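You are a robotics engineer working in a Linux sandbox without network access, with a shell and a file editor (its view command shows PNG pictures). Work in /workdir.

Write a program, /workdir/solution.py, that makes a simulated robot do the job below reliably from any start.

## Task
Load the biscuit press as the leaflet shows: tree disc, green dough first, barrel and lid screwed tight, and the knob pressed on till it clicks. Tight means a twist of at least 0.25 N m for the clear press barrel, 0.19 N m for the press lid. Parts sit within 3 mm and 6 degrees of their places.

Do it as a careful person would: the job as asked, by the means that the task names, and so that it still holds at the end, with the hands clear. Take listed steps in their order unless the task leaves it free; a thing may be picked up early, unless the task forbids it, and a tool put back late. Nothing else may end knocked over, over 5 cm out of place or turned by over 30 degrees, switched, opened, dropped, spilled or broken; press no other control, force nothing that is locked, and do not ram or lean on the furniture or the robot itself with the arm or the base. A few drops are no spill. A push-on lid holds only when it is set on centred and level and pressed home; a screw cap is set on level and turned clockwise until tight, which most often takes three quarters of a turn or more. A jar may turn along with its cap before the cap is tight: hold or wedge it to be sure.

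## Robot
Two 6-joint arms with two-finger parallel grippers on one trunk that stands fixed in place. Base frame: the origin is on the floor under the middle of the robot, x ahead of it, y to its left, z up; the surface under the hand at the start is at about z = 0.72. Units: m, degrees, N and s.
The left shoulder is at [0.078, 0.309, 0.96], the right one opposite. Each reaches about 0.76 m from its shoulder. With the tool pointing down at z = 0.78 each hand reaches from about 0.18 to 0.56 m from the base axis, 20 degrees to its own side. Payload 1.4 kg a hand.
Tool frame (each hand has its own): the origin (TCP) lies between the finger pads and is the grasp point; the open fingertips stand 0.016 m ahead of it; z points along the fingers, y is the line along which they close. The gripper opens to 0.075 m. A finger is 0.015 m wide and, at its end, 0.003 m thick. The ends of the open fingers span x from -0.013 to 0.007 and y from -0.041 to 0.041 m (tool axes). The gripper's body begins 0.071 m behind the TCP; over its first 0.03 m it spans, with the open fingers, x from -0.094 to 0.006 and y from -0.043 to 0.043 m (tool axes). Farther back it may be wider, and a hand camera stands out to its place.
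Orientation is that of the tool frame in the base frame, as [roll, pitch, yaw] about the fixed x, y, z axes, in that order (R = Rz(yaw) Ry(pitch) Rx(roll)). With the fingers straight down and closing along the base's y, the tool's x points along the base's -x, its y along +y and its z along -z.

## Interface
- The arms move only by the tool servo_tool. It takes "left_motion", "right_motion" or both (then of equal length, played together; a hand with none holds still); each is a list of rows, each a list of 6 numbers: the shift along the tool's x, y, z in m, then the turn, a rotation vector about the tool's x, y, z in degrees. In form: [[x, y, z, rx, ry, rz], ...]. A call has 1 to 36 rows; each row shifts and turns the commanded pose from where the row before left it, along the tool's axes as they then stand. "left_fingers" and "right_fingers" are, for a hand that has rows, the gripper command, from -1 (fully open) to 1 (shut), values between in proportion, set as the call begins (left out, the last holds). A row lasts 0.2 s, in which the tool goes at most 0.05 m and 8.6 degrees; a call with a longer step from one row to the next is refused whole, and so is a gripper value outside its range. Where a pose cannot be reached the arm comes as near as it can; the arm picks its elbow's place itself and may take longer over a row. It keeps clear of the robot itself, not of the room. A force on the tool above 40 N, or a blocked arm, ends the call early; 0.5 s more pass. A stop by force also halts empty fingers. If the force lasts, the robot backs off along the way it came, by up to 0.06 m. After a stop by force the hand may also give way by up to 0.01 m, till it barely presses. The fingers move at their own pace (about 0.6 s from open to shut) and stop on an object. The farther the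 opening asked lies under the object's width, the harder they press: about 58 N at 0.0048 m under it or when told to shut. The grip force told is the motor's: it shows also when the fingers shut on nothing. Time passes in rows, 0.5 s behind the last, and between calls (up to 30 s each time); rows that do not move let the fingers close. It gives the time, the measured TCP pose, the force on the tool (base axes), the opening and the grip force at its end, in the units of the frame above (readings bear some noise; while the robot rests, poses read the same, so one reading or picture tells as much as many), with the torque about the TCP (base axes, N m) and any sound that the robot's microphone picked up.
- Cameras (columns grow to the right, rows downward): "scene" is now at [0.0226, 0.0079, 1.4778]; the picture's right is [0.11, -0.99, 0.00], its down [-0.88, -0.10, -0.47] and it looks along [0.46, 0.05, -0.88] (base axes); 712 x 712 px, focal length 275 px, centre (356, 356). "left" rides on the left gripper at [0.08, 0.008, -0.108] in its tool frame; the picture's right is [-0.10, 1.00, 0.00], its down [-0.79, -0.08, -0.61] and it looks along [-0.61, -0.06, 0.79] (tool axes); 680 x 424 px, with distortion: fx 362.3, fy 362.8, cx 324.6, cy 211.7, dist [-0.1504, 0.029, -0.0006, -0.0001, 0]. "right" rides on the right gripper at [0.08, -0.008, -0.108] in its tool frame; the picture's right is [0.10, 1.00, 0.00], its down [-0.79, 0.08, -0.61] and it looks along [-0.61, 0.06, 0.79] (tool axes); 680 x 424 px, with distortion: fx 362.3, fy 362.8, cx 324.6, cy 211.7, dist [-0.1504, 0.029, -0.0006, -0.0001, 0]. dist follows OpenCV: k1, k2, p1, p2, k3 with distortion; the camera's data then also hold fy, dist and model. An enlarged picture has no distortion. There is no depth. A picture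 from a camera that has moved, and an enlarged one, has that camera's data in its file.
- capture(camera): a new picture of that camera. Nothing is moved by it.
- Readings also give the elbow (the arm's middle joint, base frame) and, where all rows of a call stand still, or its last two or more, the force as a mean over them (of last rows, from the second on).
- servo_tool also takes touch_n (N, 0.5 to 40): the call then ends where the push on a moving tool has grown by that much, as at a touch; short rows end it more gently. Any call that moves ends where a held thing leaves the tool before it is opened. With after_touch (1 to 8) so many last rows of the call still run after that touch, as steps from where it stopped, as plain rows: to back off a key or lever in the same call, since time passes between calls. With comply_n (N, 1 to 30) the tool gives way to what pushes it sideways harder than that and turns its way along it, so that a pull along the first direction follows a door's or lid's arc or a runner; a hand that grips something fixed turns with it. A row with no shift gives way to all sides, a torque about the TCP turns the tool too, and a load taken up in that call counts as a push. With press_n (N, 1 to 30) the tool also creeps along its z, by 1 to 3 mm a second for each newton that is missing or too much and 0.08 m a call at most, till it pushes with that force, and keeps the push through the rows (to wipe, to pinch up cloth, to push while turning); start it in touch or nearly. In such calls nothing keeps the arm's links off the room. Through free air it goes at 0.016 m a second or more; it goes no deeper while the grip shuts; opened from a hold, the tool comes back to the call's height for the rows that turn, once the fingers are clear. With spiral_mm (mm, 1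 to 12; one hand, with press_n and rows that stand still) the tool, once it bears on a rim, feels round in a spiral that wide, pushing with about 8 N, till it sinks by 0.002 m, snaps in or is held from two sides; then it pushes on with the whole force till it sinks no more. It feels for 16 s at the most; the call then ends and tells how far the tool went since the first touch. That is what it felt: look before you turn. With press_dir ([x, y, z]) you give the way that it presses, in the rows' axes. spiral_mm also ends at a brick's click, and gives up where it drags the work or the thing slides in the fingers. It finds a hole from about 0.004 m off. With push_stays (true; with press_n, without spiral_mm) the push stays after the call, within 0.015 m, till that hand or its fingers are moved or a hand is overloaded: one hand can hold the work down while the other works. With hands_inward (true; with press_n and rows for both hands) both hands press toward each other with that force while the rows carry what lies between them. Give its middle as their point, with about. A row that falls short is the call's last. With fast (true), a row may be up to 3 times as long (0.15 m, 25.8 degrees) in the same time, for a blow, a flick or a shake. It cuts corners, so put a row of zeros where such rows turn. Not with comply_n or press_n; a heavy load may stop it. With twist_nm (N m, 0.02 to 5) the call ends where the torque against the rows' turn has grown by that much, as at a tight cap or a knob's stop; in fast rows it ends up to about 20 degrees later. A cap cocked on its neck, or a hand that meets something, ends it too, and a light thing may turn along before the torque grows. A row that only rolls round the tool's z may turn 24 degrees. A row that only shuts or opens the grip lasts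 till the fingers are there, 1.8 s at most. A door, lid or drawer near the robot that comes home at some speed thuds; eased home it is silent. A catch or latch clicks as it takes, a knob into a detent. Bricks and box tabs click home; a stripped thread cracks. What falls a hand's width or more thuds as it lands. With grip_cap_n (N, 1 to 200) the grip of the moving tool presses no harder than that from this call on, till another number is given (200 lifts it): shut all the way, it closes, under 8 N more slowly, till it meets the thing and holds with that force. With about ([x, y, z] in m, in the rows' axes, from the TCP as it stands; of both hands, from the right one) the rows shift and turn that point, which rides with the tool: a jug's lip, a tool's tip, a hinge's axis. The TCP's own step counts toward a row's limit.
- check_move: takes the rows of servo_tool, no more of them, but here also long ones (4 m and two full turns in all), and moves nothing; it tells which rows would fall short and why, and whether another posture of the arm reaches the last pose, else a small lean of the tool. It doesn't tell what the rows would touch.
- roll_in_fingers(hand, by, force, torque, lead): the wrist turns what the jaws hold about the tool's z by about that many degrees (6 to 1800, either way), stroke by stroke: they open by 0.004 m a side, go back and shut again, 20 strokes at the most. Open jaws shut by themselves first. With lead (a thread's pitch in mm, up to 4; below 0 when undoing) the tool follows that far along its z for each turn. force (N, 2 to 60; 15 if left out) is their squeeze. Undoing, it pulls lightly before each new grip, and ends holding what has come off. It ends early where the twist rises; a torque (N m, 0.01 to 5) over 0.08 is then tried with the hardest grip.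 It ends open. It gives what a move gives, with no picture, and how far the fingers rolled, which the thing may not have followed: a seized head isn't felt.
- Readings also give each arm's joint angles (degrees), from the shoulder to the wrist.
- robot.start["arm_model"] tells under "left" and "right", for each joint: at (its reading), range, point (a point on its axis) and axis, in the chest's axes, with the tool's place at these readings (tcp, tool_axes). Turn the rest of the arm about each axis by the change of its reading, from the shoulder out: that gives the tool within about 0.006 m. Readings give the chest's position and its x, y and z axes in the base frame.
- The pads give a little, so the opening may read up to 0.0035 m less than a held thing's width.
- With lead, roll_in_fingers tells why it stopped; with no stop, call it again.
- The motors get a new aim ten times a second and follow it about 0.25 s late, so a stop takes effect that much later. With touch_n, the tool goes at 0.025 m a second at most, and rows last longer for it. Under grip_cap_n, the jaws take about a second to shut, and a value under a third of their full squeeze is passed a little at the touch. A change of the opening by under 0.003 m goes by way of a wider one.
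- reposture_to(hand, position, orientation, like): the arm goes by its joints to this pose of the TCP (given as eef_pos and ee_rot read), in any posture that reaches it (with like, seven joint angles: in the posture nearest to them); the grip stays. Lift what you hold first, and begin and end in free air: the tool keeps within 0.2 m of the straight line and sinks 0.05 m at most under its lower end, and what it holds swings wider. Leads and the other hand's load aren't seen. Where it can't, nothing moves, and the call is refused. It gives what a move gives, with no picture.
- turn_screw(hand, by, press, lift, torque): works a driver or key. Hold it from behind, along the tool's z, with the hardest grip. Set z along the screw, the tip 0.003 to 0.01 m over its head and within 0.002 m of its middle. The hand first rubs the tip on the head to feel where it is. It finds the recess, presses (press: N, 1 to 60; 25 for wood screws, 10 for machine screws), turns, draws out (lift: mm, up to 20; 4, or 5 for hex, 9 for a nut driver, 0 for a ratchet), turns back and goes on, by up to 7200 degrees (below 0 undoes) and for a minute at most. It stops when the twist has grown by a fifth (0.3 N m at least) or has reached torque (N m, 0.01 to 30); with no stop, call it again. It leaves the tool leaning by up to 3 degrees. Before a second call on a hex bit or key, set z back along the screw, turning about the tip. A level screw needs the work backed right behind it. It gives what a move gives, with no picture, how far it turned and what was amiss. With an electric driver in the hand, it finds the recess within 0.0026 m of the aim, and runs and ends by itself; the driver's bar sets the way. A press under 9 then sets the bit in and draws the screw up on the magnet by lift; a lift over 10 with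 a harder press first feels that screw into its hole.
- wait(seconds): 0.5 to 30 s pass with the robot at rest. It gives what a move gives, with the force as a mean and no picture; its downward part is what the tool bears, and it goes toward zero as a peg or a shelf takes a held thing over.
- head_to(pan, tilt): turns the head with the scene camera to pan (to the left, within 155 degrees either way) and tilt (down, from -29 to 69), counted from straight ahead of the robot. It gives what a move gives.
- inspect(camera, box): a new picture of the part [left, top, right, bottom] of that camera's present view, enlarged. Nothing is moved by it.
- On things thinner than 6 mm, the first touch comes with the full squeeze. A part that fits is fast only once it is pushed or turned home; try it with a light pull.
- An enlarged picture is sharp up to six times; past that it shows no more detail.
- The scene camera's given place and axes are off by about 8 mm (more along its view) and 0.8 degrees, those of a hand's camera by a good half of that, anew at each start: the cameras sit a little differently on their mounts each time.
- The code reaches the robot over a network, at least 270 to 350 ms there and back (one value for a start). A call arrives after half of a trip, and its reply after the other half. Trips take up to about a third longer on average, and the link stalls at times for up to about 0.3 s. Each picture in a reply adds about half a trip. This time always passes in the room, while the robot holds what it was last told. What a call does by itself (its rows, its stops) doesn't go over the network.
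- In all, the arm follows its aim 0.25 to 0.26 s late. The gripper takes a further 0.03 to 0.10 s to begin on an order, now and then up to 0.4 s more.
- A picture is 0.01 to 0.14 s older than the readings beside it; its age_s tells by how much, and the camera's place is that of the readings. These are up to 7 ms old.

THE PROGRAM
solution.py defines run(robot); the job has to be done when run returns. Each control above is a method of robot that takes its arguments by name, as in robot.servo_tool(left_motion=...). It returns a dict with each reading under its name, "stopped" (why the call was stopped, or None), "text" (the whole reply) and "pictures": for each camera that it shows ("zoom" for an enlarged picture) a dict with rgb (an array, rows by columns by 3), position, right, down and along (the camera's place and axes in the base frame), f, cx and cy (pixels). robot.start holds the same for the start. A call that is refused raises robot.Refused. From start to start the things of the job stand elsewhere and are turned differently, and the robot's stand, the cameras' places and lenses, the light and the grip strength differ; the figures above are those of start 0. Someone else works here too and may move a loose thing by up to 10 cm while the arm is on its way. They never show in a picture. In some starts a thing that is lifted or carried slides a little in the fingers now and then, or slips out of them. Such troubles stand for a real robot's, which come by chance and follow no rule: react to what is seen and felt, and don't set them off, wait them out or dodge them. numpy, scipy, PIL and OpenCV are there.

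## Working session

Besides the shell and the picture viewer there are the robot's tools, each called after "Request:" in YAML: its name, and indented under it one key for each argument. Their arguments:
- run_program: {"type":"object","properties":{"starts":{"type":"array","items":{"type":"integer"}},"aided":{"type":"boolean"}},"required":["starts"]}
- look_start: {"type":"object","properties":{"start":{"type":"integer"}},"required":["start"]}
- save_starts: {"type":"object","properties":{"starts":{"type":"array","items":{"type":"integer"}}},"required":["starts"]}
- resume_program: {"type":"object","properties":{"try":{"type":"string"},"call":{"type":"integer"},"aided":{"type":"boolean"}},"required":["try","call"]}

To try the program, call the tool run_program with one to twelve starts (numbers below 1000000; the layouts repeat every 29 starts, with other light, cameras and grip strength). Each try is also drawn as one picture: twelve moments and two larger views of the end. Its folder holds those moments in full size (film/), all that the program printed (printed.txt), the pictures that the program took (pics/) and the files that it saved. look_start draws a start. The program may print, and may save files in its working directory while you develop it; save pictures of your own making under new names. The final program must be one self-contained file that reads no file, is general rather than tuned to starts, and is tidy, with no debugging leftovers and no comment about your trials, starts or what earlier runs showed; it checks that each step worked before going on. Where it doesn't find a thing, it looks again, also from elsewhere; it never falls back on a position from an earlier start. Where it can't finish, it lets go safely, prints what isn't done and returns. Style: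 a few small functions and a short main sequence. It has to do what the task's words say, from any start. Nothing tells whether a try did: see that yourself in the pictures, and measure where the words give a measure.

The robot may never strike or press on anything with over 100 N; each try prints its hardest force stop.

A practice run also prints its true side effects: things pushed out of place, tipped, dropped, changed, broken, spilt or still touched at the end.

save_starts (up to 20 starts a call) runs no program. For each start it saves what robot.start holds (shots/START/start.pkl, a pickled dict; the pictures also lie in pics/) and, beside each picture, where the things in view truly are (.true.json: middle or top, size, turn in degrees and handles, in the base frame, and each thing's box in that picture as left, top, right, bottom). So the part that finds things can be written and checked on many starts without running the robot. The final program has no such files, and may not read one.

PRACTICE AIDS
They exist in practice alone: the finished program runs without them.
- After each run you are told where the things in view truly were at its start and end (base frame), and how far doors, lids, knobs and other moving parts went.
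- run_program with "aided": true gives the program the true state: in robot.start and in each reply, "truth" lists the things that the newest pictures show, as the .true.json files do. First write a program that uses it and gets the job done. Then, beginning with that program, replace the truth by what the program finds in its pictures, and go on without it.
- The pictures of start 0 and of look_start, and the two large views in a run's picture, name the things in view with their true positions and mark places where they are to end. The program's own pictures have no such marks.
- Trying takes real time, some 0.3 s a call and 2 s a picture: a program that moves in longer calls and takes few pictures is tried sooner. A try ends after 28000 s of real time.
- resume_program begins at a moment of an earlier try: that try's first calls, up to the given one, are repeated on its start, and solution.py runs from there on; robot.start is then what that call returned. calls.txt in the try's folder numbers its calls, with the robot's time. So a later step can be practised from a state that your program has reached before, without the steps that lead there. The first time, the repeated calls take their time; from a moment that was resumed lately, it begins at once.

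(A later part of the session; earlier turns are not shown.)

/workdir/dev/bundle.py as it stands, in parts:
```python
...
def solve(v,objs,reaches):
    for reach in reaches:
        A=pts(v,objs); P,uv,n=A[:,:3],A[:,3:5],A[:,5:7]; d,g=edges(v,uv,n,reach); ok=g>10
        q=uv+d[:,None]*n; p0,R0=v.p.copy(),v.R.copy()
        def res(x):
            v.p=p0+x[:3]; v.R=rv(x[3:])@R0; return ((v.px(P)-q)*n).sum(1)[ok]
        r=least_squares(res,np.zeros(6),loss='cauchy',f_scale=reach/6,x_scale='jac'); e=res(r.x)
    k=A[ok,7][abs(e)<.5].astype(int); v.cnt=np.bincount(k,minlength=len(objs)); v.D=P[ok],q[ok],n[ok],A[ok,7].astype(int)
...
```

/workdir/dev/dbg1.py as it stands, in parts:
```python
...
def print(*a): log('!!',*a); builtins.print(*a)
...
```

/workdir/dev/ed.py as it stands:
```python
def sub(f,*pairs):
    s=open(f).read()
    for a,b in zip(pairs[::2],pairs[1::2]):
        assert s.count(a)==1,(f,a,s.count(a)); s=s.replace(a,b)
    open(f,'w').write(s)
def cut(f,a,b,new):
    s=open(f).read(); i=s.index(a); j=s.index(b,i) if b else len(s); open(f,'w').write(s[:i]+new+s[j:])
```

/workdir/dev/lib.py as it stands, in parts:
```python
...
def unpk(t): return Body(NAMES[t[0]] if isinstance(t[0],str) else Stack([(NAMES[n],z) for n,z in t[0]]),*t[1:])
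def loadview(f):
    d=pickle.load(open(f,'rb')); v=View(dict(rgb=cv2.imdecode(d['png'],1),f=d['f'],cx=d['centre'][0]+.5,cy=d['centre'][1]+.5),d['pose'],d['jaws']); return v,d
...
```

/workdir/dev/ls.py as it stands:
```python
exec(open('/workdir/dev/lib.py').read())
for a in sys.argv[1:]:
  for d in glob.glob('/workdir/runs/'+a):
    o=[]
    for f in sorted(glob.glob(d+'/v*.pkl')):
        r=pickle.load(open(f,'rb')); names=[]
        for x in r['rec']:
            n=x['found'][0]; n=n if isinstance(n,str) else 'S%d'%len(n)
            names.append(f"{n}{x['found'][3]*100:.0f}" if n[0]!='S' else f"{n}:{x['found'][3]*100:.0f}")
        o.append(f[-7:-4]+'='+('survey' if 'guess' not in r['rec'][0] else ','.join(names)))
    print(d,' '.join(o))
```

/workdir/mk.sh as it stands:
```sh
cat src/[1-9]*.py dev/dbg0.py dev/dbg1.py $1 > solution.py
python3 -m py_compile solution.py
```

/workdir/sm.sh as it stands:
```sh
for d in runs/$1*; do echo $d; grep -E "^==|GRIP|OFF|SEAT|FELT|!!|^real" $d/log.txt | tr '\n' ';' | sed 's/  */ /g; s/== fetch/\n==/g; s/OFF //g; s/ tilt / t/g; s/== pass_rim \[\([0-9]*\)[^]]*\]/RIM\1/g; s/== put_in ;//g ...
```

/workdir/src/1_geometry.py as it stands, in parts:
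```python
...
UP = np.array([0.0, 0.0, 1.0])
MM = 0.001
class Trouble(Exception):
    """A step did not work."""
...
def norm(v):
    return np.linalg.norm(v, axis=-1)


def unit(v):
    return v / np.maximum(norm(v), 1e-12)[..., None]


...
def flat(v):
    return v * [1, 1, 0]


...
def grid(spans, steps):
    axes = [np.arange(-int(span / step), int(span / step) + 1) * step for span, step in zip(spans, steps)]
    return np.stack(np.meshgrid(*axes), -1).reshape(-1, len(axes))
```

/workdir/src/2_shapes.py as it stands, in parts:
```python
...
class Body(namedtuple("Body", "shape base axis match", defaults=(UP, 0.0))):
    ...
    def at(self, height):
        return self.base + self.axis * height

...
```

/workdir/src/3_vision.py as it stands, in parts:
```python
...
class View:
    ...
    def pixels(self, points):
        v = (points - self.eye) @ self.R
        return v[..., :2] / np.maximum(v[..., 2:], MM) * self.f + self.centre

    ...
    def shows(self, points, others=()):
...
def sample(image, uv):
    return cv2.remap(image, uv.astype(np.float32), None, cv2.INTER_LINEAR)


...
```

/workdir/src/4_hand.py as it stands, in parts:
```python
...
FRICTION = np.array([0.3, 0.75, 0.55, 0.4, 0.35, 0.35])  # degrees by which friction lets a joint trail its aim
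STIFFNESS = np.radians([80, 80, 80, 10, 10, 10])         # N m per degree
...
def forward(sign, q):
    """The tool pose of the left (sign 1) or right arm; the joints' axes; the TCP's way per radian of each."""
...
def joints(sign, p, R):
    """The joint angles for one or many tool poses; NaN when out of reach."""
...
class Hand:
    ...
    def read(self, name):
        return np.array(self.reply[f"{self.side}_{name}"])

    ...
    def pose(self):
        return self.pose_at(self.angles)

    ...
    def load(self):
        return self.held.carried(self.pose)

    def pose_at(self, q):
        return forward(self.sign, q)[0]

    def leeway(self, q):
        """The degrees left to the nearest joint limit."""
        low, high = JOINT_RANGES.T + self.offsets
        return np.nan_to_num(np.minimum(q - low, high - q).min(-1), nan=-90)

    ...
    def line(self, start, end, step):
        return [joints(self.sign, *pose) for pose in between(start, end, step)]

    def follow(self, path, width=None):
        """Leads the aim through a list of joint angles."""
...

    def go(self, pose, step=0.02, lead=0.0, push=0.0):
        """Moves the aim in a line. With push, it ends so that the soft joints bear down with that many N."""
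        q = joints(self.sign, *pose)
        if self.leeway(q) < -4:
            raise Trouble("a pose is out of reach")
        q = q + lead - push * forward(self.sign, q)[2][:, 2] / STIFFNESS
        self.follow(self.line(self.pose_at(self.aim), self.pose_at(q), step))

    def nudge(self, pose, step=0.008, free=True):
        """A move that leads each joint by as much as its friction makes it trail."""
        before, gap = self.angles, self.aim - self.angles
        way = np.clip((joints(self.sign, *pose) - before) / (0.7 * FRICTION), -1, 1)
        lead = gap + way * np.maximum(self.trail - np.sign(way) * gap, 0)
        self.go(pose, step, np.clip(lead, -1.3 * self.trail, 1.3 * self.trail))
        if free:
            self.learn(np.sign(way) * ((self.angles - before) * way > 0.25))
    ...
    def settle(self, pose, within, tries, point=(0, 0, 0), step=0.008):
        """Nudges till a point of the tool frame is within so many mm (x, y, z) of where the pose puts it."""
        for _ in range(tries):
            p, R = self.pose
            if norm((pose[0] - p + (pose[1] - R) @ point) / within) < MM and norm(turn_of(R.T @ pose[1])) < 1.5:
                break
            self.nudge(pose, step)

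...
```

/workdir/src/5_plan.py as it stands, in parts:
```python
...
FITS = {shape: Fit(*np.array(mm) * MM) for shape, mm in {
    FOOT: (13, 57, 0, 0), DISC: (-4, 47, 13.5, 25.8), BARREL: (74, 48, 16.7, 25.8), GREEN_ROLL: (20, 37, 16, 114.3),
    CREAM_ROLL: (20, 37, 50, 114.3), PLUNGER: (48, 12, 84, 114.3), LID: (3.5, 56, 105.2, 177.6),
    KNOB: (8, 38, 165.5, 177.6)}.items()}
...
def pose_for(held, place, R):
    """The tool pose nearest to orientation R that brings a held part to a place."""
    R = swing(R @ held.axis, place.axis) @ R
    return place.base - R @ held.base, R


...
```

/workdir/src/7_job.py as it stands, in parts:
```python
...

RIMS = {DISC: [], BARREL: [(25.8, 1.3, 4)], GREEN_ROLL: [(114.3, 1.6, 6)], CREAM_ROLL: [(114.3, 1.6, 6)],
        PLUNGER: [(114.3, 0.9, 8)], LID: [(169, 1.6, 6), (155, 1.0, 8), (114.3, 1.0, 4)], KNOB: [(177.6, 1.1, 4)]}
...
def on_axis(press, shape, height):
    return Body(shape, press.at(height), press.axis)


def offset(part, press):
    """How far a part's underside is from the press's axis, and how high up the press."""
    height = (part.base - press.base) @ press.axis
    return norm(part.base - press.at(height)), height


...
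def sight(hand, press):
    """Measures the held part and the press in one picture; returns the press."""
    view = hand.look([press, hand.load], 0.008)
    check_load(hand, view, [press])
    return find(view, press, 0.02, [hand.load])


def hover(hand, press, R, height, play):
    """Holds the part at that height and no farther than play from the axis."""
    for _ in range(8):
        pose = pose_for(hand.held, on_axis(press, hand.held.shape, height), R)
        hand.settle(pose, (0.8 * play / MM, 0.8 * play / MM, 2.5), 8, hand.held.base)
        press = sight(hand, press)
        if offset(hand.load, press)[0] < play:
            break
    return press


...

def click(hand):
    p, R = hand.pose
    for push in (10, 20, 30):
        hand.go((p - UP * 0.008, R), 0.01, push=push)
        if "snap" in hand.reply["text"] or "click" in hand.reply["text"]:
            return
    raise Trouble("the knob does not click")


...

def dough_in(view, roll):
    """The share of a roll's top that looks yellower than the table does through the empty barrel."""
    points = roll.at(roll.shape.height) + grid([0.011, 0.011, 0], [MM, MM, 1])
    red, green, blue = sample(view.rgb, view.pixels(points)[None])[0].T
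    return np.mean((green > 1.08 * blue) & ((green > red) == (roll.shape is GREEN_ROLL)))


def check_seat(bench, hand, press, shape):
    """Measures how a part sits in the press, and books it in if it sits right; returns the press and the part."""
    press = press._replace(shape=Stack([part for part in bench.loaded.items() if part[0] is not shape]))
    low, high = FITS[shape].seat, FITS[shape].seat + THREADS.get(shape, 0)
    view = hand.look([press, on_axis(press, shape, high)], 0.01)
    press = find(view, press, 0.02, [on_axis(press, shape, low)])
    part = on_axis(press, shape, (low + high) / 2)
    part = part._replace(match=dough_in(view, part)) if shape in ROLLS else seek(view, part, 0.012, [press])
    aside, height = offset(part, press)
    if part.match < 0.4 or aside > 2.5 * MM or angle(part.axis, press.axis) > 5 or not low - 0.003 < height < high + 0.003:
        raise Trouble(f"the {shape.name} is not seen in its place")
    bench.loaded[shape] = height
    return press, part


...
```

```bash
cd /workdir && sh sm.sh 034_start1 | head -80
```

```text
runs/034_start1
 GRIP l 15 s59; GRIP r 15 s59;
== foot; GRIP l 15 s59;== set_down ; GRIP l 15 s57;
== tree disc; GRIP l 15 s57; [-1.7 3.2 42.4] t0.0; [0.5 0.3 36.6] t0.0; SEAT [0.8 -0.3 12.9] t0.4 0.99; GRIP l 0 s-inf; GRIP l 35 s54; GRIP r 25 s58;
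== barrel; GRIP r 30 s57;== set_down ; GRIP r 15 s59;
== barrel; GRIP r 15 s59; [0.7 -0.7 43.1] t0.4;RIM25; [-1.3 -0.5 30.5] t0.1; [-1. -0.1 27.9] t0.3; [2.5 3.5 25.6] t0.8; [0.2 0.6 28.7] t0.1; [0.3 0.7 28.7] t0.1; [3.5 4. 25.7] t0.9; [2.3 2.7 27.9] t0.6; [-0.6 -0.4 28.9] t0.1; [2.3 2.4 25.5] t0.7; [-0.6 -0.5 27.9] t0.2; [-0.3 -0.3 28.2] t0.2; [2. 2. 25.5] t0.8; [0.1 -0.2 27.6] t0.1; [0.1 -0.2 27.8] t0.0; [3.6 3.4 25.5] t1.1; [1.4 1.1 28.4] t0.4; [-0.2 -0.8 29.5] t0.0; [2.7 2.3 25.5] t0.9; [0.9 -0. 27.] t0.2; [0.4 0.1 29.7] t0.0; [1.8 2.4 25.5] t0.8; [0.8 1.5 29.9] t0.2; [0.4 0.7 30.6] t0.2; [2.2 2.7 25.5] t0.9; [1.1 1.4 29.4] t0.6; [-0.2 0. 30.9] t0.1; [2.4 2.7 25.6] t0.8; [1.7 1.9 28.9] t0.5; [0.5 0.6 30.] t0.2; [3. 2.9 25.6] t0.9; [0.3 0.1 28.7] t0.0;!! load barrel: the barrel does not go in; [1.1 1.9 43.5] t0.4;RIM25; [-0.7 0.4 29.9] t0.3; [0.1 0.1 21.3] t0.1; SEAT [0.1 0.1 21.2] t0.1 0.67;== tighten ; SEAT [0. 0. 21.] t0.3 0.66; SEAT [-0. 0.1 21.] t0.1 0.68; SEAT [-0.1 0.1 19.8] t0.1 0.66; SEAT [-0.1 0.1 18.3] t0.1 0.65; SEAT [-0.1 0.1 16.7] t0.1 0.64; FELT [66 63]; SEAT [-0.1 0.1 16.5] t0.1 0.63; GRIP l 45 s51;
== green; GRIP l 45 s50; [-5.6 8.1 120.2] t1.5;RIM114; [-0.8 -0. 118.1] t0.2; [0.1 -0.4 105.9] t1.1; SEAT [-0. 0. 16.] t0.0 0.94; GRIP l 45 s53;
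== cream; GRIP l 45 s52; [-5.8 7.1 123.4] t1.6;RIM114; [-0.9 -0.3 117.7] t0.2; [-0.8 1.3 112.] t4.1; [-2.4 1.8 113.] t2.4; [1.2 -0.2 117.9] t2.0; [-0.4 -4.9 110.1] t4.4; SEAT [-0. 0. 50.] t0.0 0.99; GRIP l 15 s58;
== plunger; GRIP l 15 s58; [-1.4 -0.5 129.9] t0.0;RIM114; [-1. 0.1 117.4] t0.3; [-1.2 -0.9 119.6] t0.2; [0.3 -0.6 119.9] t0.1; [2.1 -2.5 114.1] t3.0; [4.2 -4.3 120.3] t1.2; [0.7 0.6 117.] t0.1; [0.5 0.8 118.2] t0.1; [0.7 0.4 118.5] t0.1; [-0.2 0.6 105.7] t0.1; SEAT [1. -1.7 84.] t1.3 0.93; GRIP l 15 s56;
== lid; GRIP l 15 s56; [-0.3 -0.2 197.9] t0.3;RIM169; [-0.5 -0.7 173.6] t0.3; [-1.2 0.1 160.7] t0.1;RIM155; [-0.7 -0.1 160.] t0.1; [-0. -0.4 143.3] t0.3;RIM114; [1.1 0.6 120.] t0.2; [1. -0.1 118.5] t0.1; [-0.1 0.3 109.5] t0.2; SEAT [-0.2 0.7 109.8] t0.1 0.87;== tighten ; SEAT [0.1 -0.1 109.9] t1.1 0.8; SEAT [0.1 -0.1 109.9] t1.2 0.85; SEAT [0.1 -0.1 108.4] t1.1 0.82; SEAT [0.1 -0.1 106.8] t1.2 0.86; SEAT [0.1 -0. 105.4] t1.2 0.84; FELT [48 56]; SEAT [0. -0. 105.3] t1.2 0.84; GRIP r 15 s57;
== plunger knob; GRIP r 15 s57; [-0.5 0.1 195.4] t0.4;RIM177; [-0.4 0.7 181.3] t0.2; [3. 4.4 178.4] t1.5; [2.4 3.7 182.8] t1.2; [-0. 0.1 182.4] t0.2; [-0.5 -0.9 169.5] t0.2; SEAT [0.3 0.5 165.5] t0.3 0.92;!! done;real 1051 cpu 70;
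```

```bash
cd /workdir && grep -n "pass_rim" runs/034_start1/log.txt | head -3; awk '/== pass_rim/{c++} c==1' runs/034_start1/log.txt | grep -v "see@" | head -60 | sed "s/ T\[[^]]*\]//" | cut -c1-170
```

```text
108:== pass_rim [25.8 1.3 4.]
257:== pass_rim [25.8 1.3 4.]
377:== pass_rim [114.3 1.6 6.]
== pass_rim [25.8 1.3 4.]
#109 t157.7 r [344.7 -21.2 836.8] F[1 0 0] w46.4 g59 |barrel [342, -7, 800] y-113.0 t0
   OFF [-1.3 -0.5 30.5] tilt 0.1
#111 t159.6 r [344.7 -21.6 834.1] F[-1 -2 -1] w46.4 g60 |barrel [341, -7, 797] y-113.0 t1
#112 t160.7 r [345.8 -21.3 834.1] F[-1 -2 -1] w46.4 g59 |barrel [342, -6, 797] y-113.0 t0
   OFF [-1. -0.1 27.9] tilt 0.3
#115 t163.7 r [348.9 -19.8 831.1] F[-1 -2 6] w46.4 g59 |barrel [345, -3, 795] y-113.0 t1
   OFF [2.5 3.5 25.6] tilt 0.8
#118 t166.5 r [347.4 -21.4 834.4] F[-1 -1 -2] w46.4 g59 |barrel [343, -6, 797] y-112.0 t0
#119 inspect |barrel [343, -6, 798] y-112.0 t0
   OFF [0.2 0.6 28.7] tilt 0.1
#120 inspect |barrel [344, -6, 798] y-112.0 t0
   OFF [0.3 0.7 28.7] tilt 0.1
#122 t170.8 r [349.6 -19.1 831.4] F[0 1 6] w46.4 g59 |barrel [346, -3, 795] y-112.0 t1
   OFF [3.5 4. 25.7] tilt 0.9
#125 t173.7 r [349.1 -20.1 833.7] F[-2 -1 -1] w46.4 g59 |barrel [345, -4, 797] y-112.0 t1
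   OFF [2.3 2.7 27.9] tilt 0.6
#127 t175.6 r [346.8 -22.2 835.2] F[0 0 -1] w46.4 g59 |barrel [343, -7, 798] y-112.0 t0
   OFF [-0.6 -0.4 28.9] tilt 0.1
#130 t179.0 r [348.6 -20.7 831.2] F[0 0 5] w46.4 g59 |barrel [345, -4, 795] y-112.0 t1
   OFF [2.3 2.4 25.5] tilt 0.7
#133 t181.9 r [346.8 -21.8 834.3] F[-2 0 -1] w46.4 g59 |barrel [343, -7, 797] y-112.0 t0
   OFF [-0.6 -0.5 27.9] tilt 0.2
#135 t183.8 r [347. -21.7 834.5] F[0 -1 -1] w46.4 g59 
#136 inspect |barrel [343, -6, 798] y-112.0 t0
   OFF [-0.3 -0.3 28.2] tilt 0.2
#138 t187.2 r [348.3 -20.7 831.] F[0 0 5] w46.4 g59 |tree [343, -5, 736] y149.0 t0 |barrel [345, -5, 795] y-112.0 t1
   OFF [2. 2. 25.5] tilt 0.8
#141 t190.0 r [347.2 -22.1 834.] F[0 0 -2] w46.4 g59 |tree [343, -5, 735] y149.0 t0 |barrel [343, -7, 797] y-112.0 t0
   OFF [0.1 -0.2 27.6] tilt 0.1
#143 inspect |barrel [343, -6, 797] y-112.0 t0
   OFF [0.1 -0.2 27.8] tilt 0.0
#145 t194.2 r [348.8 -19.4 830.8] F[-1 -2 4] w46.4 g59 |barrel [346, -4, 795] y-112.0 t1
   OFF [3.6 3.4 25.5] tilt 1.1
#148 t197.0 r [348.2 -21.1 834.9] F[1 2 -2] w46.4 g58 |barrel [344, -5, 798] y-113.0 t0
   OFF [1.4 1.1 28.4] tilt 0.4
#150 t198.9 r [346.6 -22.3 835.7] F[0 0 -2] w46.4 g59 |barrel [343, -7, 799] y-113.0 t0
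   OFF [-0.2 -0.8 29.5] tilt 0.0
#153 t202.3 r [347.8 -19.5 831.] F[-1 -1 4] w46.4 g59 |barrel [345, -4, 795] y-113.0 t1
   OFF [2.7 2.3 25.5] tilt 0.9
#156 t205.1 r [346.6 -20.9 832.7] F[0 0 -1] w46.4 g59 |barrel [344, -7, 796] y-113.0 t0
#157 inspect |barrel [344, -6, 796] y-113.0 t0
   OFF [0.9 -0. 27.] tilt 0.2
#158 t207.1 r [347. -21.4 836.1] F[2 2 -2] w46.4 g59 |barrel [344, -6, 799] y-113.0 t0
#159 t208.1 r [346.2 -20.9 835.8] F[-1 -1 -1] w46.4 g59 
   OFF [0.4 0.1 29.7] tilt 0.0
#162 t211.3 r [347.1 -19.2 831.] F[1 1 6] w46.4 g58 |barrel [345, -4, 795] y-113.0 t1
   OFF [1.8 2.4 25.5] tilt 0.8
#165 t214.1 r [346.8 -19.4 836.1] F[2 1 -1] w46.4 g59 |barrel [344, -5, 799] y-113.0 t0
   OFF [0.8 1.5 29.9] tilt 0.2
#167 t215.9 r [346.9 -20.7 837.] F[2 2 -1] w46.4 g58 |barrel [344, -5, 800] y-113.0 t0
   OFF [0.4 0.7 30.6] tilt 0.2
#170 t219.4 r [348.5 -20.1 831.2] F[-1 0 4] w46.4 g59 |barrel [345, -4, 795] y-113.0 t1
#171 inspect |tree [343, -5, 736] y149.0 t0
   OFF [2.2 2.7 25.5] tilt 0.9
#173 t222.2 r [347.4 -20.4 835.4] F[1 2 -1] w46.4 g59 |barrel [344, -5, 798] y-113.0 t1
   OFF [1.1 1.4 29.4] tilt 0.6
#175 t224.2 r [347. -21.6 837.2] F[-2 -1 -1] w46.4 g59 |barrel [343, -6, 800] y-113.0 t0
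   OFF [-0.2 0. 30.9] tilt 0.1
#178 t227.5 r [348.9 -20.2 831.1] F[0 0 5] w46.4 g59 |tree [343, -5, 736] y149.0 t0 |barrel [345, -4, 795] y-113.0 t1
```

```bash
cd /workdir && cp -r src tmp/src_v3 && python3 - <<'E'
exec(open('dev/ed.py').read())
sub('src/4_hand.py','''    def go(self, pose, step=0.02, lead=0.0, push=0.0):
        """Moves the aim in a line. With push, it ends so that the soft joints bear down with that many N."""
        q = joints(self.sign, *pose)
        if self.leeway(q) < -4:
            raise Trouble("a pose is out of reach")
        q = q + lead - push * forward(self.sign, q)[2][:, 2] / STIFFNESS
        self.follow(self.line(self.pose_at(self.aim), self.pose_at(q), step))

    def nudge(self, pose, step=0.008, free=True):
        """A move that leads each joint by as much as its friction makes it trail."""
        before, gap = self.angles, self.aim - self.angles
        way = np.clip((joints(self.sign, *pose) - before) / (0.7 * FRICTION), -1, 1)
        lead = gap + way * np.maximum(self.trail - np.sign(way) * gap, 0)
        self.go(pose, step, np.clip(lead, -1.3 * self.trail, 1.3 * self.trail))
''','''    def solve(self, pose):
        q = joints(self.sign, *pose)
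        if self.leeway(q) < -4:
            raise Trouble("a pose is out of reach")
        return q

    def go(self, pose, step=0.02, push=0.0):
        """Moves the aim in a line. With push, it ends so that the soft joints bear down with that many N."""
        q = self.solve(pose)
        q = q - push * forward(self.sign, q)[2][:, 2] / STIFFNESS
        self.follow(self.line(self.pose_at(self.aim), self.pose_at(q), step))

    def nudge(self, pose, step=0.008, free=True):
        """A straight move that leads each joint, from the outset, by as much as its friction makes it trail."""
        before, gap, q = self.angles, self.aim - self.angles, self.solve(pose)
        way = np.clip((q - before) / (0.7 * FRICTION), -1, 1)
        lead = np.clip(gap + way * np.maximum(self.trail - np.sign(way) * gap, 0), -1.3 * self.trail, 1.3 * self.trail)
        start = before + 0.2 * gap + 0.8 * lead
        self.follow([start, *self.line(self.pose_at(start), self.pose_at(q + lead), step)])
''')
cut('src/7_job.py','def hover(','def click(','''def hover(hand, press, R, height, play, bias=0.0):
    """Holds the part at that height and no farther than play from the axis, or from a line that is bias beside it."""
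    for _ in range(8):
        p, R = pose_for(hand.held, on_axis(press, hand.held.shape, height), R)
        hand.settle((p + bias, R), (0.8 * play / MM, 0.8 * play / MM, 2.5), 8, hand.held.base)
        press = sight(hand, press)
        if offset(hand.load, press._replace(base=press.base + bias))[0] < play:
            break
    return press


def pass_rim(hand, press, R, rim, play, depth):
    """Lowers the part past a rim by depth. Whenever it lands on the rim, the next aim is more to the other side."""
    bias = np.zeros(3)
    for _ in range(7):
        press = hover(hand, press, R, rim + 0.004, play, bias)
        p, R = pose_for(hand.held, on_axis(press, hand.held.shape, rim - depth - 0.003), R)
        hand.nudge((p + bias, R), 0.004, free=False)
        press = sight(hand, press)
        if offset(hand.load, press)[1] < rim - depth / 2:
            return press
        bias = 0.7 * bias + 0.8 * MM * unit(flat(press.at(rim) - hand.load.base))
        hand.nudge((hand.pose[0] + UP * 0.008, hand.pose[1]))
        press = sight(hand, press)
    raise Trouble(f"the {hand.held.shape.name} does not go in")


''')
sub('src/7_job.py','GREEN_ROLL: [(114.3, 1.6, 6)], CREAM_ROLL: [(114.3, 1.6, 6)]','GREEN_ROLL: [(114.3, 1.6, 10)], CREAM_ROLL: [(114.3, 1.6, 10)]')
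E
python3 dev/ls.py 034_start4 | sed -n '1,200p' | grep -n -E "^v?2(3[0-9]|4[0-9])" | cut -c1-200; cat dev/sv.py; grep -n -B3 -A3 DOUGH runs/034_start4/log.txt | cut -c1-150 | head -50
```

```text
# sv.py RUNDIR n n n ... : montage of saved views with found bodies
exec(open('/workdir/dev/lib.py').read())
d=glob.glob('/workdir/runs/'+sys.argv[1])[0]; ims=[]
for n in sys.argv[2:]:
    if not n.isdigit(): d=glob.glob('/workdir/runs/'+n)[0]; continue
    v,r=loadview(f'{d}/v{int(n):03}.pkl'); last={}
    for x in r['rec']: last[str(x['found'][0])]=unpk(x['found'])
    im=draw(v,list(last.values())); im=cv2.resize(im,(680,424)) if im.shape[:2]!=(424,680) else im
    cv2.putText(im,n,(5,20),0,.7,(0,0,255),2); ims.append(im)
if len(ims)%2 and len(ims)>1: ims.append(ims[0]*0)
cv2.imwrite('/workdir/tmp/m.png',np.vstack([np.hstack(ims[i:i+2]) for i in range(0,len(ims),2)]))
220-#234 t309.4 r [305.2 13.3 865.8] F[-1 -1 0] T[-0.03, 0.01, -0.03] w34.7 g55 
221-#235 t310.8 r [305.3 14.3 866.2] F[0 2 0] T[0.01, -0.02, 0.03] w74.5 g0 {'right_fingers': -1.0} heard: thud |green [304, 14, 754] y173.0 t0
222-   see@236 press [306.4 12.1 720.7] a[0.3 0.1] m0.84 d [0.1 0.2 0.5]
223:   DOUGH 0.04
224-#238 t315.4 r [302.1 20.6 912.5] F[0 0 -1] T[0.02, 0.03, -0.04] w74.5 g0 
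225-#240 t317.1 r [303.1 21. 870.8] F[1 -1 1] T[-0.05, 0.04, 0.03] w74.5 g0 
226-   see@241 foot [305.1 11.9 720.3] a[0.2 0.1] m0.74 d [0.5 -0.5 -0.6]
227-   see@241 press [305. 12. 720.2] a[0.1 0.3] m0.75 d [-0.1 0. -0.2]
228-   drift [-9.2 -0.5 0.9] -> [-7.6 -1.4 0.3] offs [0. 0. 0. 0.7 2.2 2.2]
229-   see@242 press [306.2 11.6 720.4] a[0.1 0.1] m0.79 d [0.1 0. 0.1]
230:   DOUGH 0.38
231-!! load green dough roll: the green dough roll is not seen in its place
232-#244 t327.1 r [366.3 -448.4 955.8] F[2 0 0] T[-0.04, 0.0, 0.04] w74.5 g0 {'right_fingers': -1.0} 
233-#246 t329.4 r [317.7 -508.3 965.6] F[1 0 0] T[-0.05, -0.02, 0.0] w74.5 g0 {'right_fingers': -1.0} 
--
246-   see@279 press [295.1 11.7 723.8] a[0.1 0.] m0.69 d [0. 0. -0.1]
247-   drift [-18.2 -1.2 4.] -> [-18.6 -1.3 3.8] offs [0. 0. 0. 2.3 -0.1 1.3]
248-   see@280 press [295.2 11.5 723.9] a[0. 0.] m0.75 d [0.1 -0.1 0.1]
249:   DOUGH 0.87
250-   SEAT [0. 0. 16.] tilt 0.0 0.87
251-#282 t391.4 l [316. 516. 964.7] F[-1 -1 0] T[0.06, -0.03, 0.04] w74.9 g0 {'left_fingers': -1.0} 
252-   survey@285 cream100 plunger90 lid96 knob92 star100 heart100 foot60
--
285-#309 t424.7 l [304. 9.5 865.5] F[-1 0 -1] T[0.02, -0.02, 0.0] w34.7 g55 |cream [305, 15, 842] y8.0 t1
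286-#310 t426.1 l [304. 9.5 865.6] F[0 0 0] T[0.04, 0.0, -0.01] w74.5 g0 {'left_fingers': -1.0} |cream [305, 16, 788] y8.0 t0
287-   see@311 press [296.4 12.3 724.9] a[-0.2 0.1] m0.78 d [-0.1 -0.2 0.3]
288:   DOUGH 0.89
289-   SEAT [-0. 0. 50.] tilt 0.0 0.89
290-#313 t432.7 l [320.8 517.4 966.] F[2 1 1] T[0.02, 0.04, -0.03] w74.5 g0 {'left_fingers': -1.0} 
291-   survey@316 plunger87 lid95 knob92 star100 heart100 foot58
```

```bash
cd /workdir && for d in runs/03[124]*; do echo $d $(grep -B1 DOUGH $d/log.txt | grep -oE "see@[0-9]+|DOUGH.*" | tr '\n' ' '); done; python3 dev/sv.py 034_start4 236 242 280 311; cat dev/lib.py
```

```text
runs/031_start0
runs/031_start15
runs/031_start2
runs/031_start4
runs/032_start0
runs/034_start1 see@355 DOUGH 0.94 see@401 DOUGH 0.99
runs/034_start2 see@258 DOUGH 0.84 see@338 DOUGH 0.82
runs/034_start3 see@249 DOUGH 0.86 see@280 DOUGH 0.94
runs/034_start4 see@236 DOUGH 0.04 see@242 DOUGH 0.38 see@280 DOUGH 0.87 see@311 DOUGH 0.89
runs/034_start5 see@232 DOUGH 0.85 see@267 DOUGH 0.91
runs/034_start6 see@326 DOUGH 0.23 see@332 DOUGH 0.85 see@362 DOUGH 0.97
import glob,pickle,time,sys,os
exec(''.join(open(f).read()+'\n' for f in sorted(glob.glob('/workdir/src/[0-9]*.py'))))
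np.set_printoptions(precision=4,suppress=True,linewidth=170)
NAMES=dict(foot=FOOT,tree=DISC,star=STAR,heart=HEART,barrel=BARREL,green=GREEN_ROLL,cream=CREAM_ROLL,lid=LID,knob=KNOB,plunger=PLUNGER)
def loadpic(tag):
    c,rep,tr=pickle.load(open(tag+'.pkl','rb')); c['rgb']=cv2.imread(tag+'.png')[...,::-1].copy(); return c,rep,tr
def true_body(tr,shape):
    t=[t for t in tr if t['name'].endswith(shape.name)]
    if not t: return None
    return Body(shape,np.array(t[0]['centre'])-UP*shape.height/2)
def draw(view,bodies,scale=1,img=None):
    im=np.clip(view.rgb,0,255).astype(np.uint8)[...,::-1].copy() if img is None else img
    if scale!=1: im=cv2.resize(im,None,fx=scale,fy=scale,interpolation=cv2.INTER_CUBIC)
    for b in bodies:
        P,N,K=b.contour(view.eye,max(8*view.pitch(b.middle)/scale,MM)); ok=view.shows(P,[o for o in bodies if o is not b])
        for (u,v),k,o in zip((view.pixels(P)+.5)*scale-.5,K,ok):
            if o: cv2.circle(im,(int(u*16),int(v*16)),12,[(255,255,0),(0,255,255),(255,0,0)][k],-1,cv2.LINE_AA,4)
    return im
def unpk(t): return Body(NAMES[t[0]] if isinstance(t[0],str) else Stack([(NAMES[n],z) for n,z in t[0]]),*t[1:])
def loadview(f):
    d=pickle.load(open(f,'rb')); v=View(dict(rgb=cv2.imdecode(d['png'],1),f=d['f'],cx=d['centre'][0]+.5,cy=d['centre'][1]+.5),d['pose'],d['jaws']); return v,d
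def mm(v): return np.round(np.array(v)*1e3,1)
def sb(b): return f"{b.shape.name.replace('press ','')} {mm(b.base)} a{turn_of(swing(UP,b.axis))[:2].round(1)} m{b.match:.2f}"
def replies(d):
    o=[]
    with open(d+'/replies.pkl','rb') as f:
        while True:
            try: o.append(pickle.load(f))
            except EOFError: return o
def rp(L,h): return np.array(L[h+'_eef_pos']),Rotation.from_euler('xyz',L[h+'_ee_rot'],degrees=True).as_matrix()
def pano(d):
    if os.path.exists(d+'/pano.pkl'):
        a,b,tr=pickle.load(open(d+'/pano.pkl','rb')); a['rgb']=cv2.imread(d+'/pano.png')[...,::-1].copy()
    else:
        a,_,_=loadpic(d+'/half_0'); b,_,_=loadpic(d+'/half_1'); tr=pickle.load(open(d+'/truth.pkl','rb')); k=a['f']/b['f']
        im=cv2.warpAffine(b['rgb'],np.array([[k,0,a['cx']-.5-k*(b['cx']-.5)],[0,k,a['cy']-.5-k*(b['cy']-.5)]]),(int(a['cx']+k*(712-b['cx']))-1,712),flags=cv2.INTER_CUBIC,borderMode=cv2.BORDER_REPLICATE)
        im[:,:705]=a['rgb'][:,:705]; a['rgb']=im
    return View(a,camera_pose(a)),tr
PANOS=sorted(glob.glob('/workdir/runs/008_start*')+glob.glob('/workdir/runs/030_start*'))
```

View /workdir/tmp/m.png

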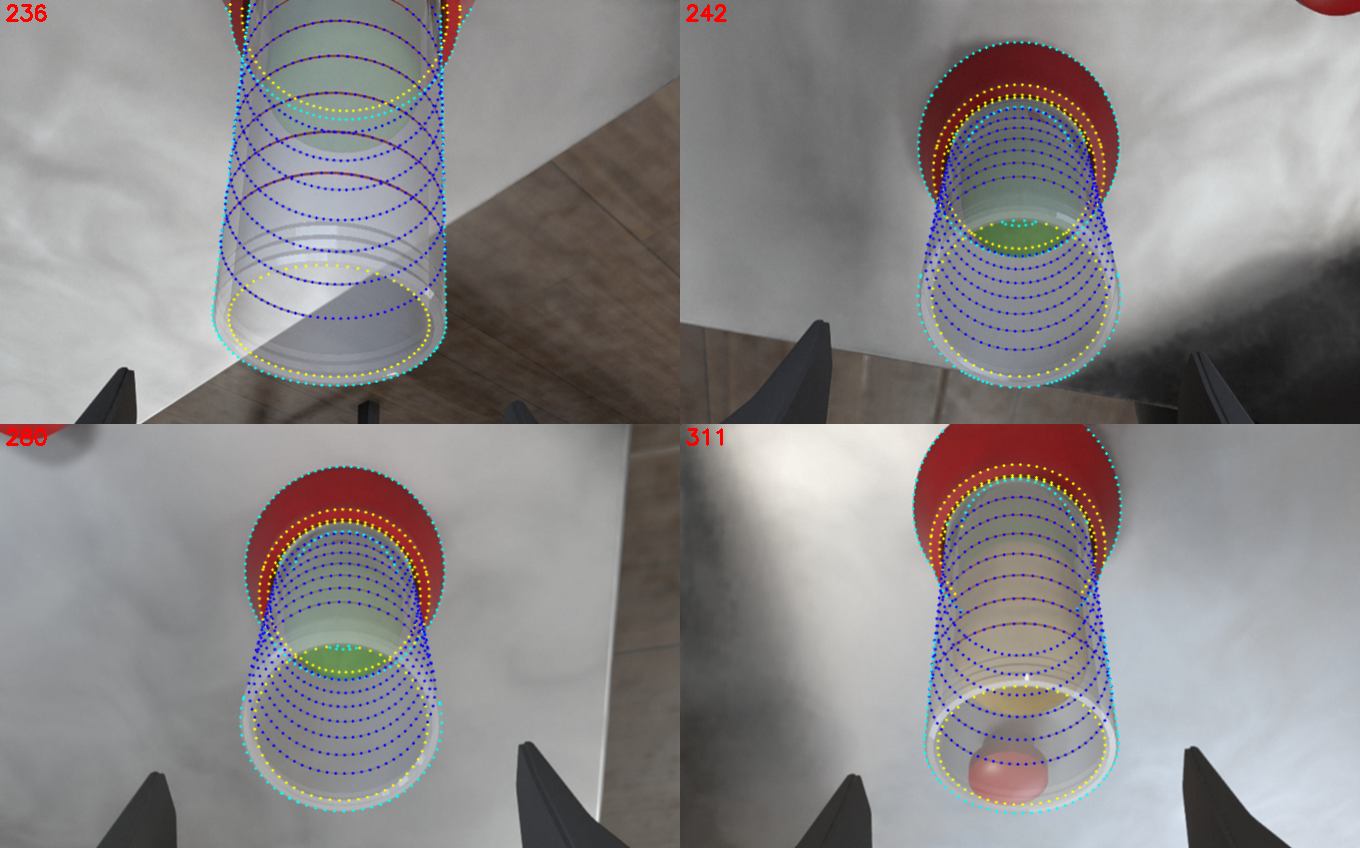

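```bash
cd /workdir && cat > dev/t13.py <<'E'
exec(open('/workdir/dev/lib.py').read())
for d in sorted(glob.glob('/workdir/runs/034*')):
    out={}
    for f in sorted(glob.glob(d+'/v*.pkl')):
        r=pickle.load(open(f,'rb'))
        ps=[x for x in r['rec'] if not isinstance(x['found'][0],str) and 'guess' in x]
        if not ps: continue
        names=[n for n,z in ps[-1]['found'][0]]; al=[x['found'][0] for x in r['rec']]
        oth=[o[0] for o in ps[-1]['others']]
        if 'plunger' in names or 'lid' in names: continue
        if 'barrel' not in names and not('barrel' in al and r['jaws'][2]>.06): continue
        v,_=loadview(f); press=unpk(ps[-1]['found'])
        inside=set(names)|(set(oth) if r['jaws'][2]>.06 else set())
        if 'plunger' in inside: continue
        for k,roll in (('green',GREEN_ROLL),('cream',CREAM_ROLL)):
            if k=='green' and 'cream' in inside: continue
            if k=='cream' and 'green' not in inside: continue
            b=on_axis(press,roll,FITS[roll].seat)
            pts=b.at(roll.height)+grid([.011,.011,0],[MM,MM,1]); ok=v.shows(pts,[unpk(o) for o in ps[-1]['others']] if r['jaws'][2]<.06 else [])
            if ok.sum()<60: continue
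            R,G,B=sample(v.rgb,v.pixels(pts[ok])[None])[0].T
            val=np.median(2*G/(R+B)) if k=='green' else np.median(R/B)
            out.setdefault((k,k in inside),[]).append(round(float(val),2))
    print(d[-6:]); [print('  ',k,x) for k,x in sorted(out.items())]
E
python3 dev/t13.py
```

```text
start1
   ('cream', False) [1.03, 1.03, 1.03, 1.03, 1.03, 1.03, 1.03, 1.03]
   ('cream', True) [1.22, 1.23, 1.35, 1.19, 1.2, 1.2, 1.17, 1.29, 1.19, 1.2, 1.2, 1.14]
   ('green', False) [1.0, 1.02, 1.02, 0.99, 0.98, 0.98, 0.98, 0.98, 1.0, 1.0, 1.0, 1.0]
   ('green', True) [1.22, 1.22, 1.21, 1.21, 1.21, 1.2, 1.21, 1.22]
start2
   ('cream', False) [1.03, 0.97, 0.99, 0.99, 0.99]
   ('cream', True) [1.15, 1.13, 1.39, 1.11, 1.08, 0.99]
   ('green', False) [1.0, 1.04, 1.04, 1.0, 1.0, 1.0, 1.0, 1.0, 0.98, 1.0, 1.0, 0.99]
   ('green', True) [1.12, 1.11, 1.11, 1.11, 1.11]
start3
   ('cream', False) [1.03, 1.04, 1.02, 1.03, 1.03]
   ('cream', True) [1.2, 1.24, 1.35, 1.18, 1.19, 1.22, 1.19, 1.14]
   ('green', False) [0.99, 1.02, 1.03, 1.0, 1.0, 1.0, 1.0, 1.0, 0.98, 1.0, 1.0, 0.99]
   ('green', True) [1.13, 1.16, 1.14, 1.13, 1.14]
start4
   ('cream', False) [0.93, 0.99, 1.01, 1.04, 1.03, 1.04, 1.03]
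   ('cream', True) [1.19, 1.09, 1.15, 1.05, 0.97]
   ('green', False) [1.0, 1.04, 1.04, 1.0, 1.0, 1.0, 1.0, 1.0, 0.98, 0.98, 0.98, 0.98, 1.1, 1.1]
   ('green', True) [1.08, 1.1, 1.1, 1.14, 1.13, 1.14, 1.13]
start5
   ('cream', False) [1.05, 1.05, 1.01, 1.04, 1.04, 1.04]
   ('cream', True) [1.24, 1.04, 1.26, 1.08, 1.07, 1.14, 1.04, 1.11, 1.08, 1.09, 1.07]
   ('green', False) [1.0, 1.0, 1.0, 0.99, 0.99, 0.99, 0.99, 0.99, 1.0, 1.0, 1.0, 1.0]
   ('green', True) [1.15, 1.16, 1.15, 1.15, 1.15, 1.15]
start6
   ('cream', False) [0.99, 1.01, 1.03, 1.03, 1.04, 1.04]
   ('cream', True) [1.2, 0.9, 1.27, 0.97, 1.0, 1.06, 0.97, 0.86]
   ('green', False) [0.99, 1.0, 1.0, 0.99, 0.99, 0.99, 0.99, 0.99, 0.99, 1.0, 0.99, 0.98, 0.95, 0.99, 1.11]
   ('green', True) [1.13, 1.12, 1.13, 1.12, 1.12, 1.12]
```

```bash
cd /workdir && python3 - <<'E'
exec(open('dev/ed.py').read())
cut('src/7_job.py','def dough_in(','def check_seat(','''def dough_in(view, roll):
    """How clearly the colour of a roll's top shows through the barrel, from 0 to 1."""
    disc = grid([0.016, 0.016, 0], [MM, MM, 1])
    points = roll.at(roll.shape.height) + disc[norm(disc) < 0.016]
    red, green, blue = sample(view.rgb, view.pixels(points)[None])[0][view.shows(points)].sum(0) + 1
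    tint = green - (red + blue) / 2 if roll.shape is GREEN_ROLL else min((red - blue) / 1.6, 3 * (red - green))
    return np.clip(7 * tint / green, 0, 1)


''')
sub('dev/t13.py',"val=np.median(2*G/(R+B)) if k=='green' else np.median(R/B)","val=dough_in(v,b)")
E
python3 dev/t13.py
```

```text
start1
   ('cream', False) [0.26, 0.2, 0.18, 0.19, 0.24, 0.21, 0.2, 0.24]
   ('cream', True) [0.9, 0.87, 0.98, 0.58, 0.73, 0.76, 0.62, 0.92, 0.59, 0.64, 0.66, 0.15]
   ('green', False) [0.0, 0.24, 0.24, 0.0, 0.0, 0.0, 0.0, 0.0, 0.0, 0.0, 0.0, 0.0]
   ('green', True) [1.0, 1.0, 1.0, 1.0, 1.0, 1.0, 1.0, 1.0]
start2
   ('cream', False) [0.13, 0.0, 0.0, 0.0, 0.42]
   ('cream', True) [0.8, 0.54, 0.79, 0.24, 0.0, 0.0]
   ('green', False) [0.0, 0.29, 0.29, 0.01, 0.02, 0.01, 0.01, 0.0, 0.0, 0.0, 0.0, 0.0]
   ('green', True) [0.64, 0.65, 0.62, 0.63, 0.62]
start3
   ('cream', False) [0.08, 0.18, 0.0, 0.17, 0.57]
   ('cream', True) [0.88, 0.94, 0.97, 0.63, 0.78, 0.87, 0.7, 0.23]
   ('green', False) [0.0, 0.14, 0.16, 0.01, 0.02, 0.02, 0.0, 0.0, 0.0, 0.0, 0.0, 0.0]
   ('green', True) [0.76, 0.94, 0.84, 0.82, 0.82]
start4
   ('cream', False) [0.0, 0.0, 0.0, 0.18, 0.0, 0.22, 0.63]
   ('cream', True) [0.86, 0.48, 0.33, 0.09, 0.0]
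   ('green', False) [0.0, 0.3, 0.31, 0.01, 0.01, 0.01, 0.0, 0.0, 0.0, 0.0, 0.0, 0.0, 0.95, 1.0]
   ('green', True) [0.44, 0.98, 1.0, 0.85, 0.77, 0.78, 0.72]
start5
   ('cream', False) [0.22, 0.2, 0.0, 0.18, 0.0, 0.82]
   ('cream', True) [0.91, 0.0, 0.35, 0.0, 0.0, 0.46, 0.0, 0.0, 0.0, 0.0, 0.0]
   ('green', False) [0.0, 0.01, 0.02, 0.0, 0.0, 0.0, 0.0, 0.0, 0.0, 0.0, 0.0, 0.0]
   ('green', True) [0.77, 0.91, 0.81, 0.78, 0.8, 0.78]
start6
   ('cream', False) [0.0, 0.0, 0.11, 0.0, 0.42, 0.91]
   ('cream', True) [0.86, 0.0, 0.02, 0.0, 0.0, 0.0, 0.0, 0.0]
   ('green', False) [0.0, 0.19, 0.18, 0.0, 0.0, 0.0, 0.0, 0.0, 0.0, 0.0, 0.0, 0.0, 0.0, 0.0, 1.0]
   ('green', True) [0.65, 1.0, 0.75, 0.7, 0.7, 0.68]
```

```bash
cd /workdir && sh mk.sh
```

```text
(no output)
```

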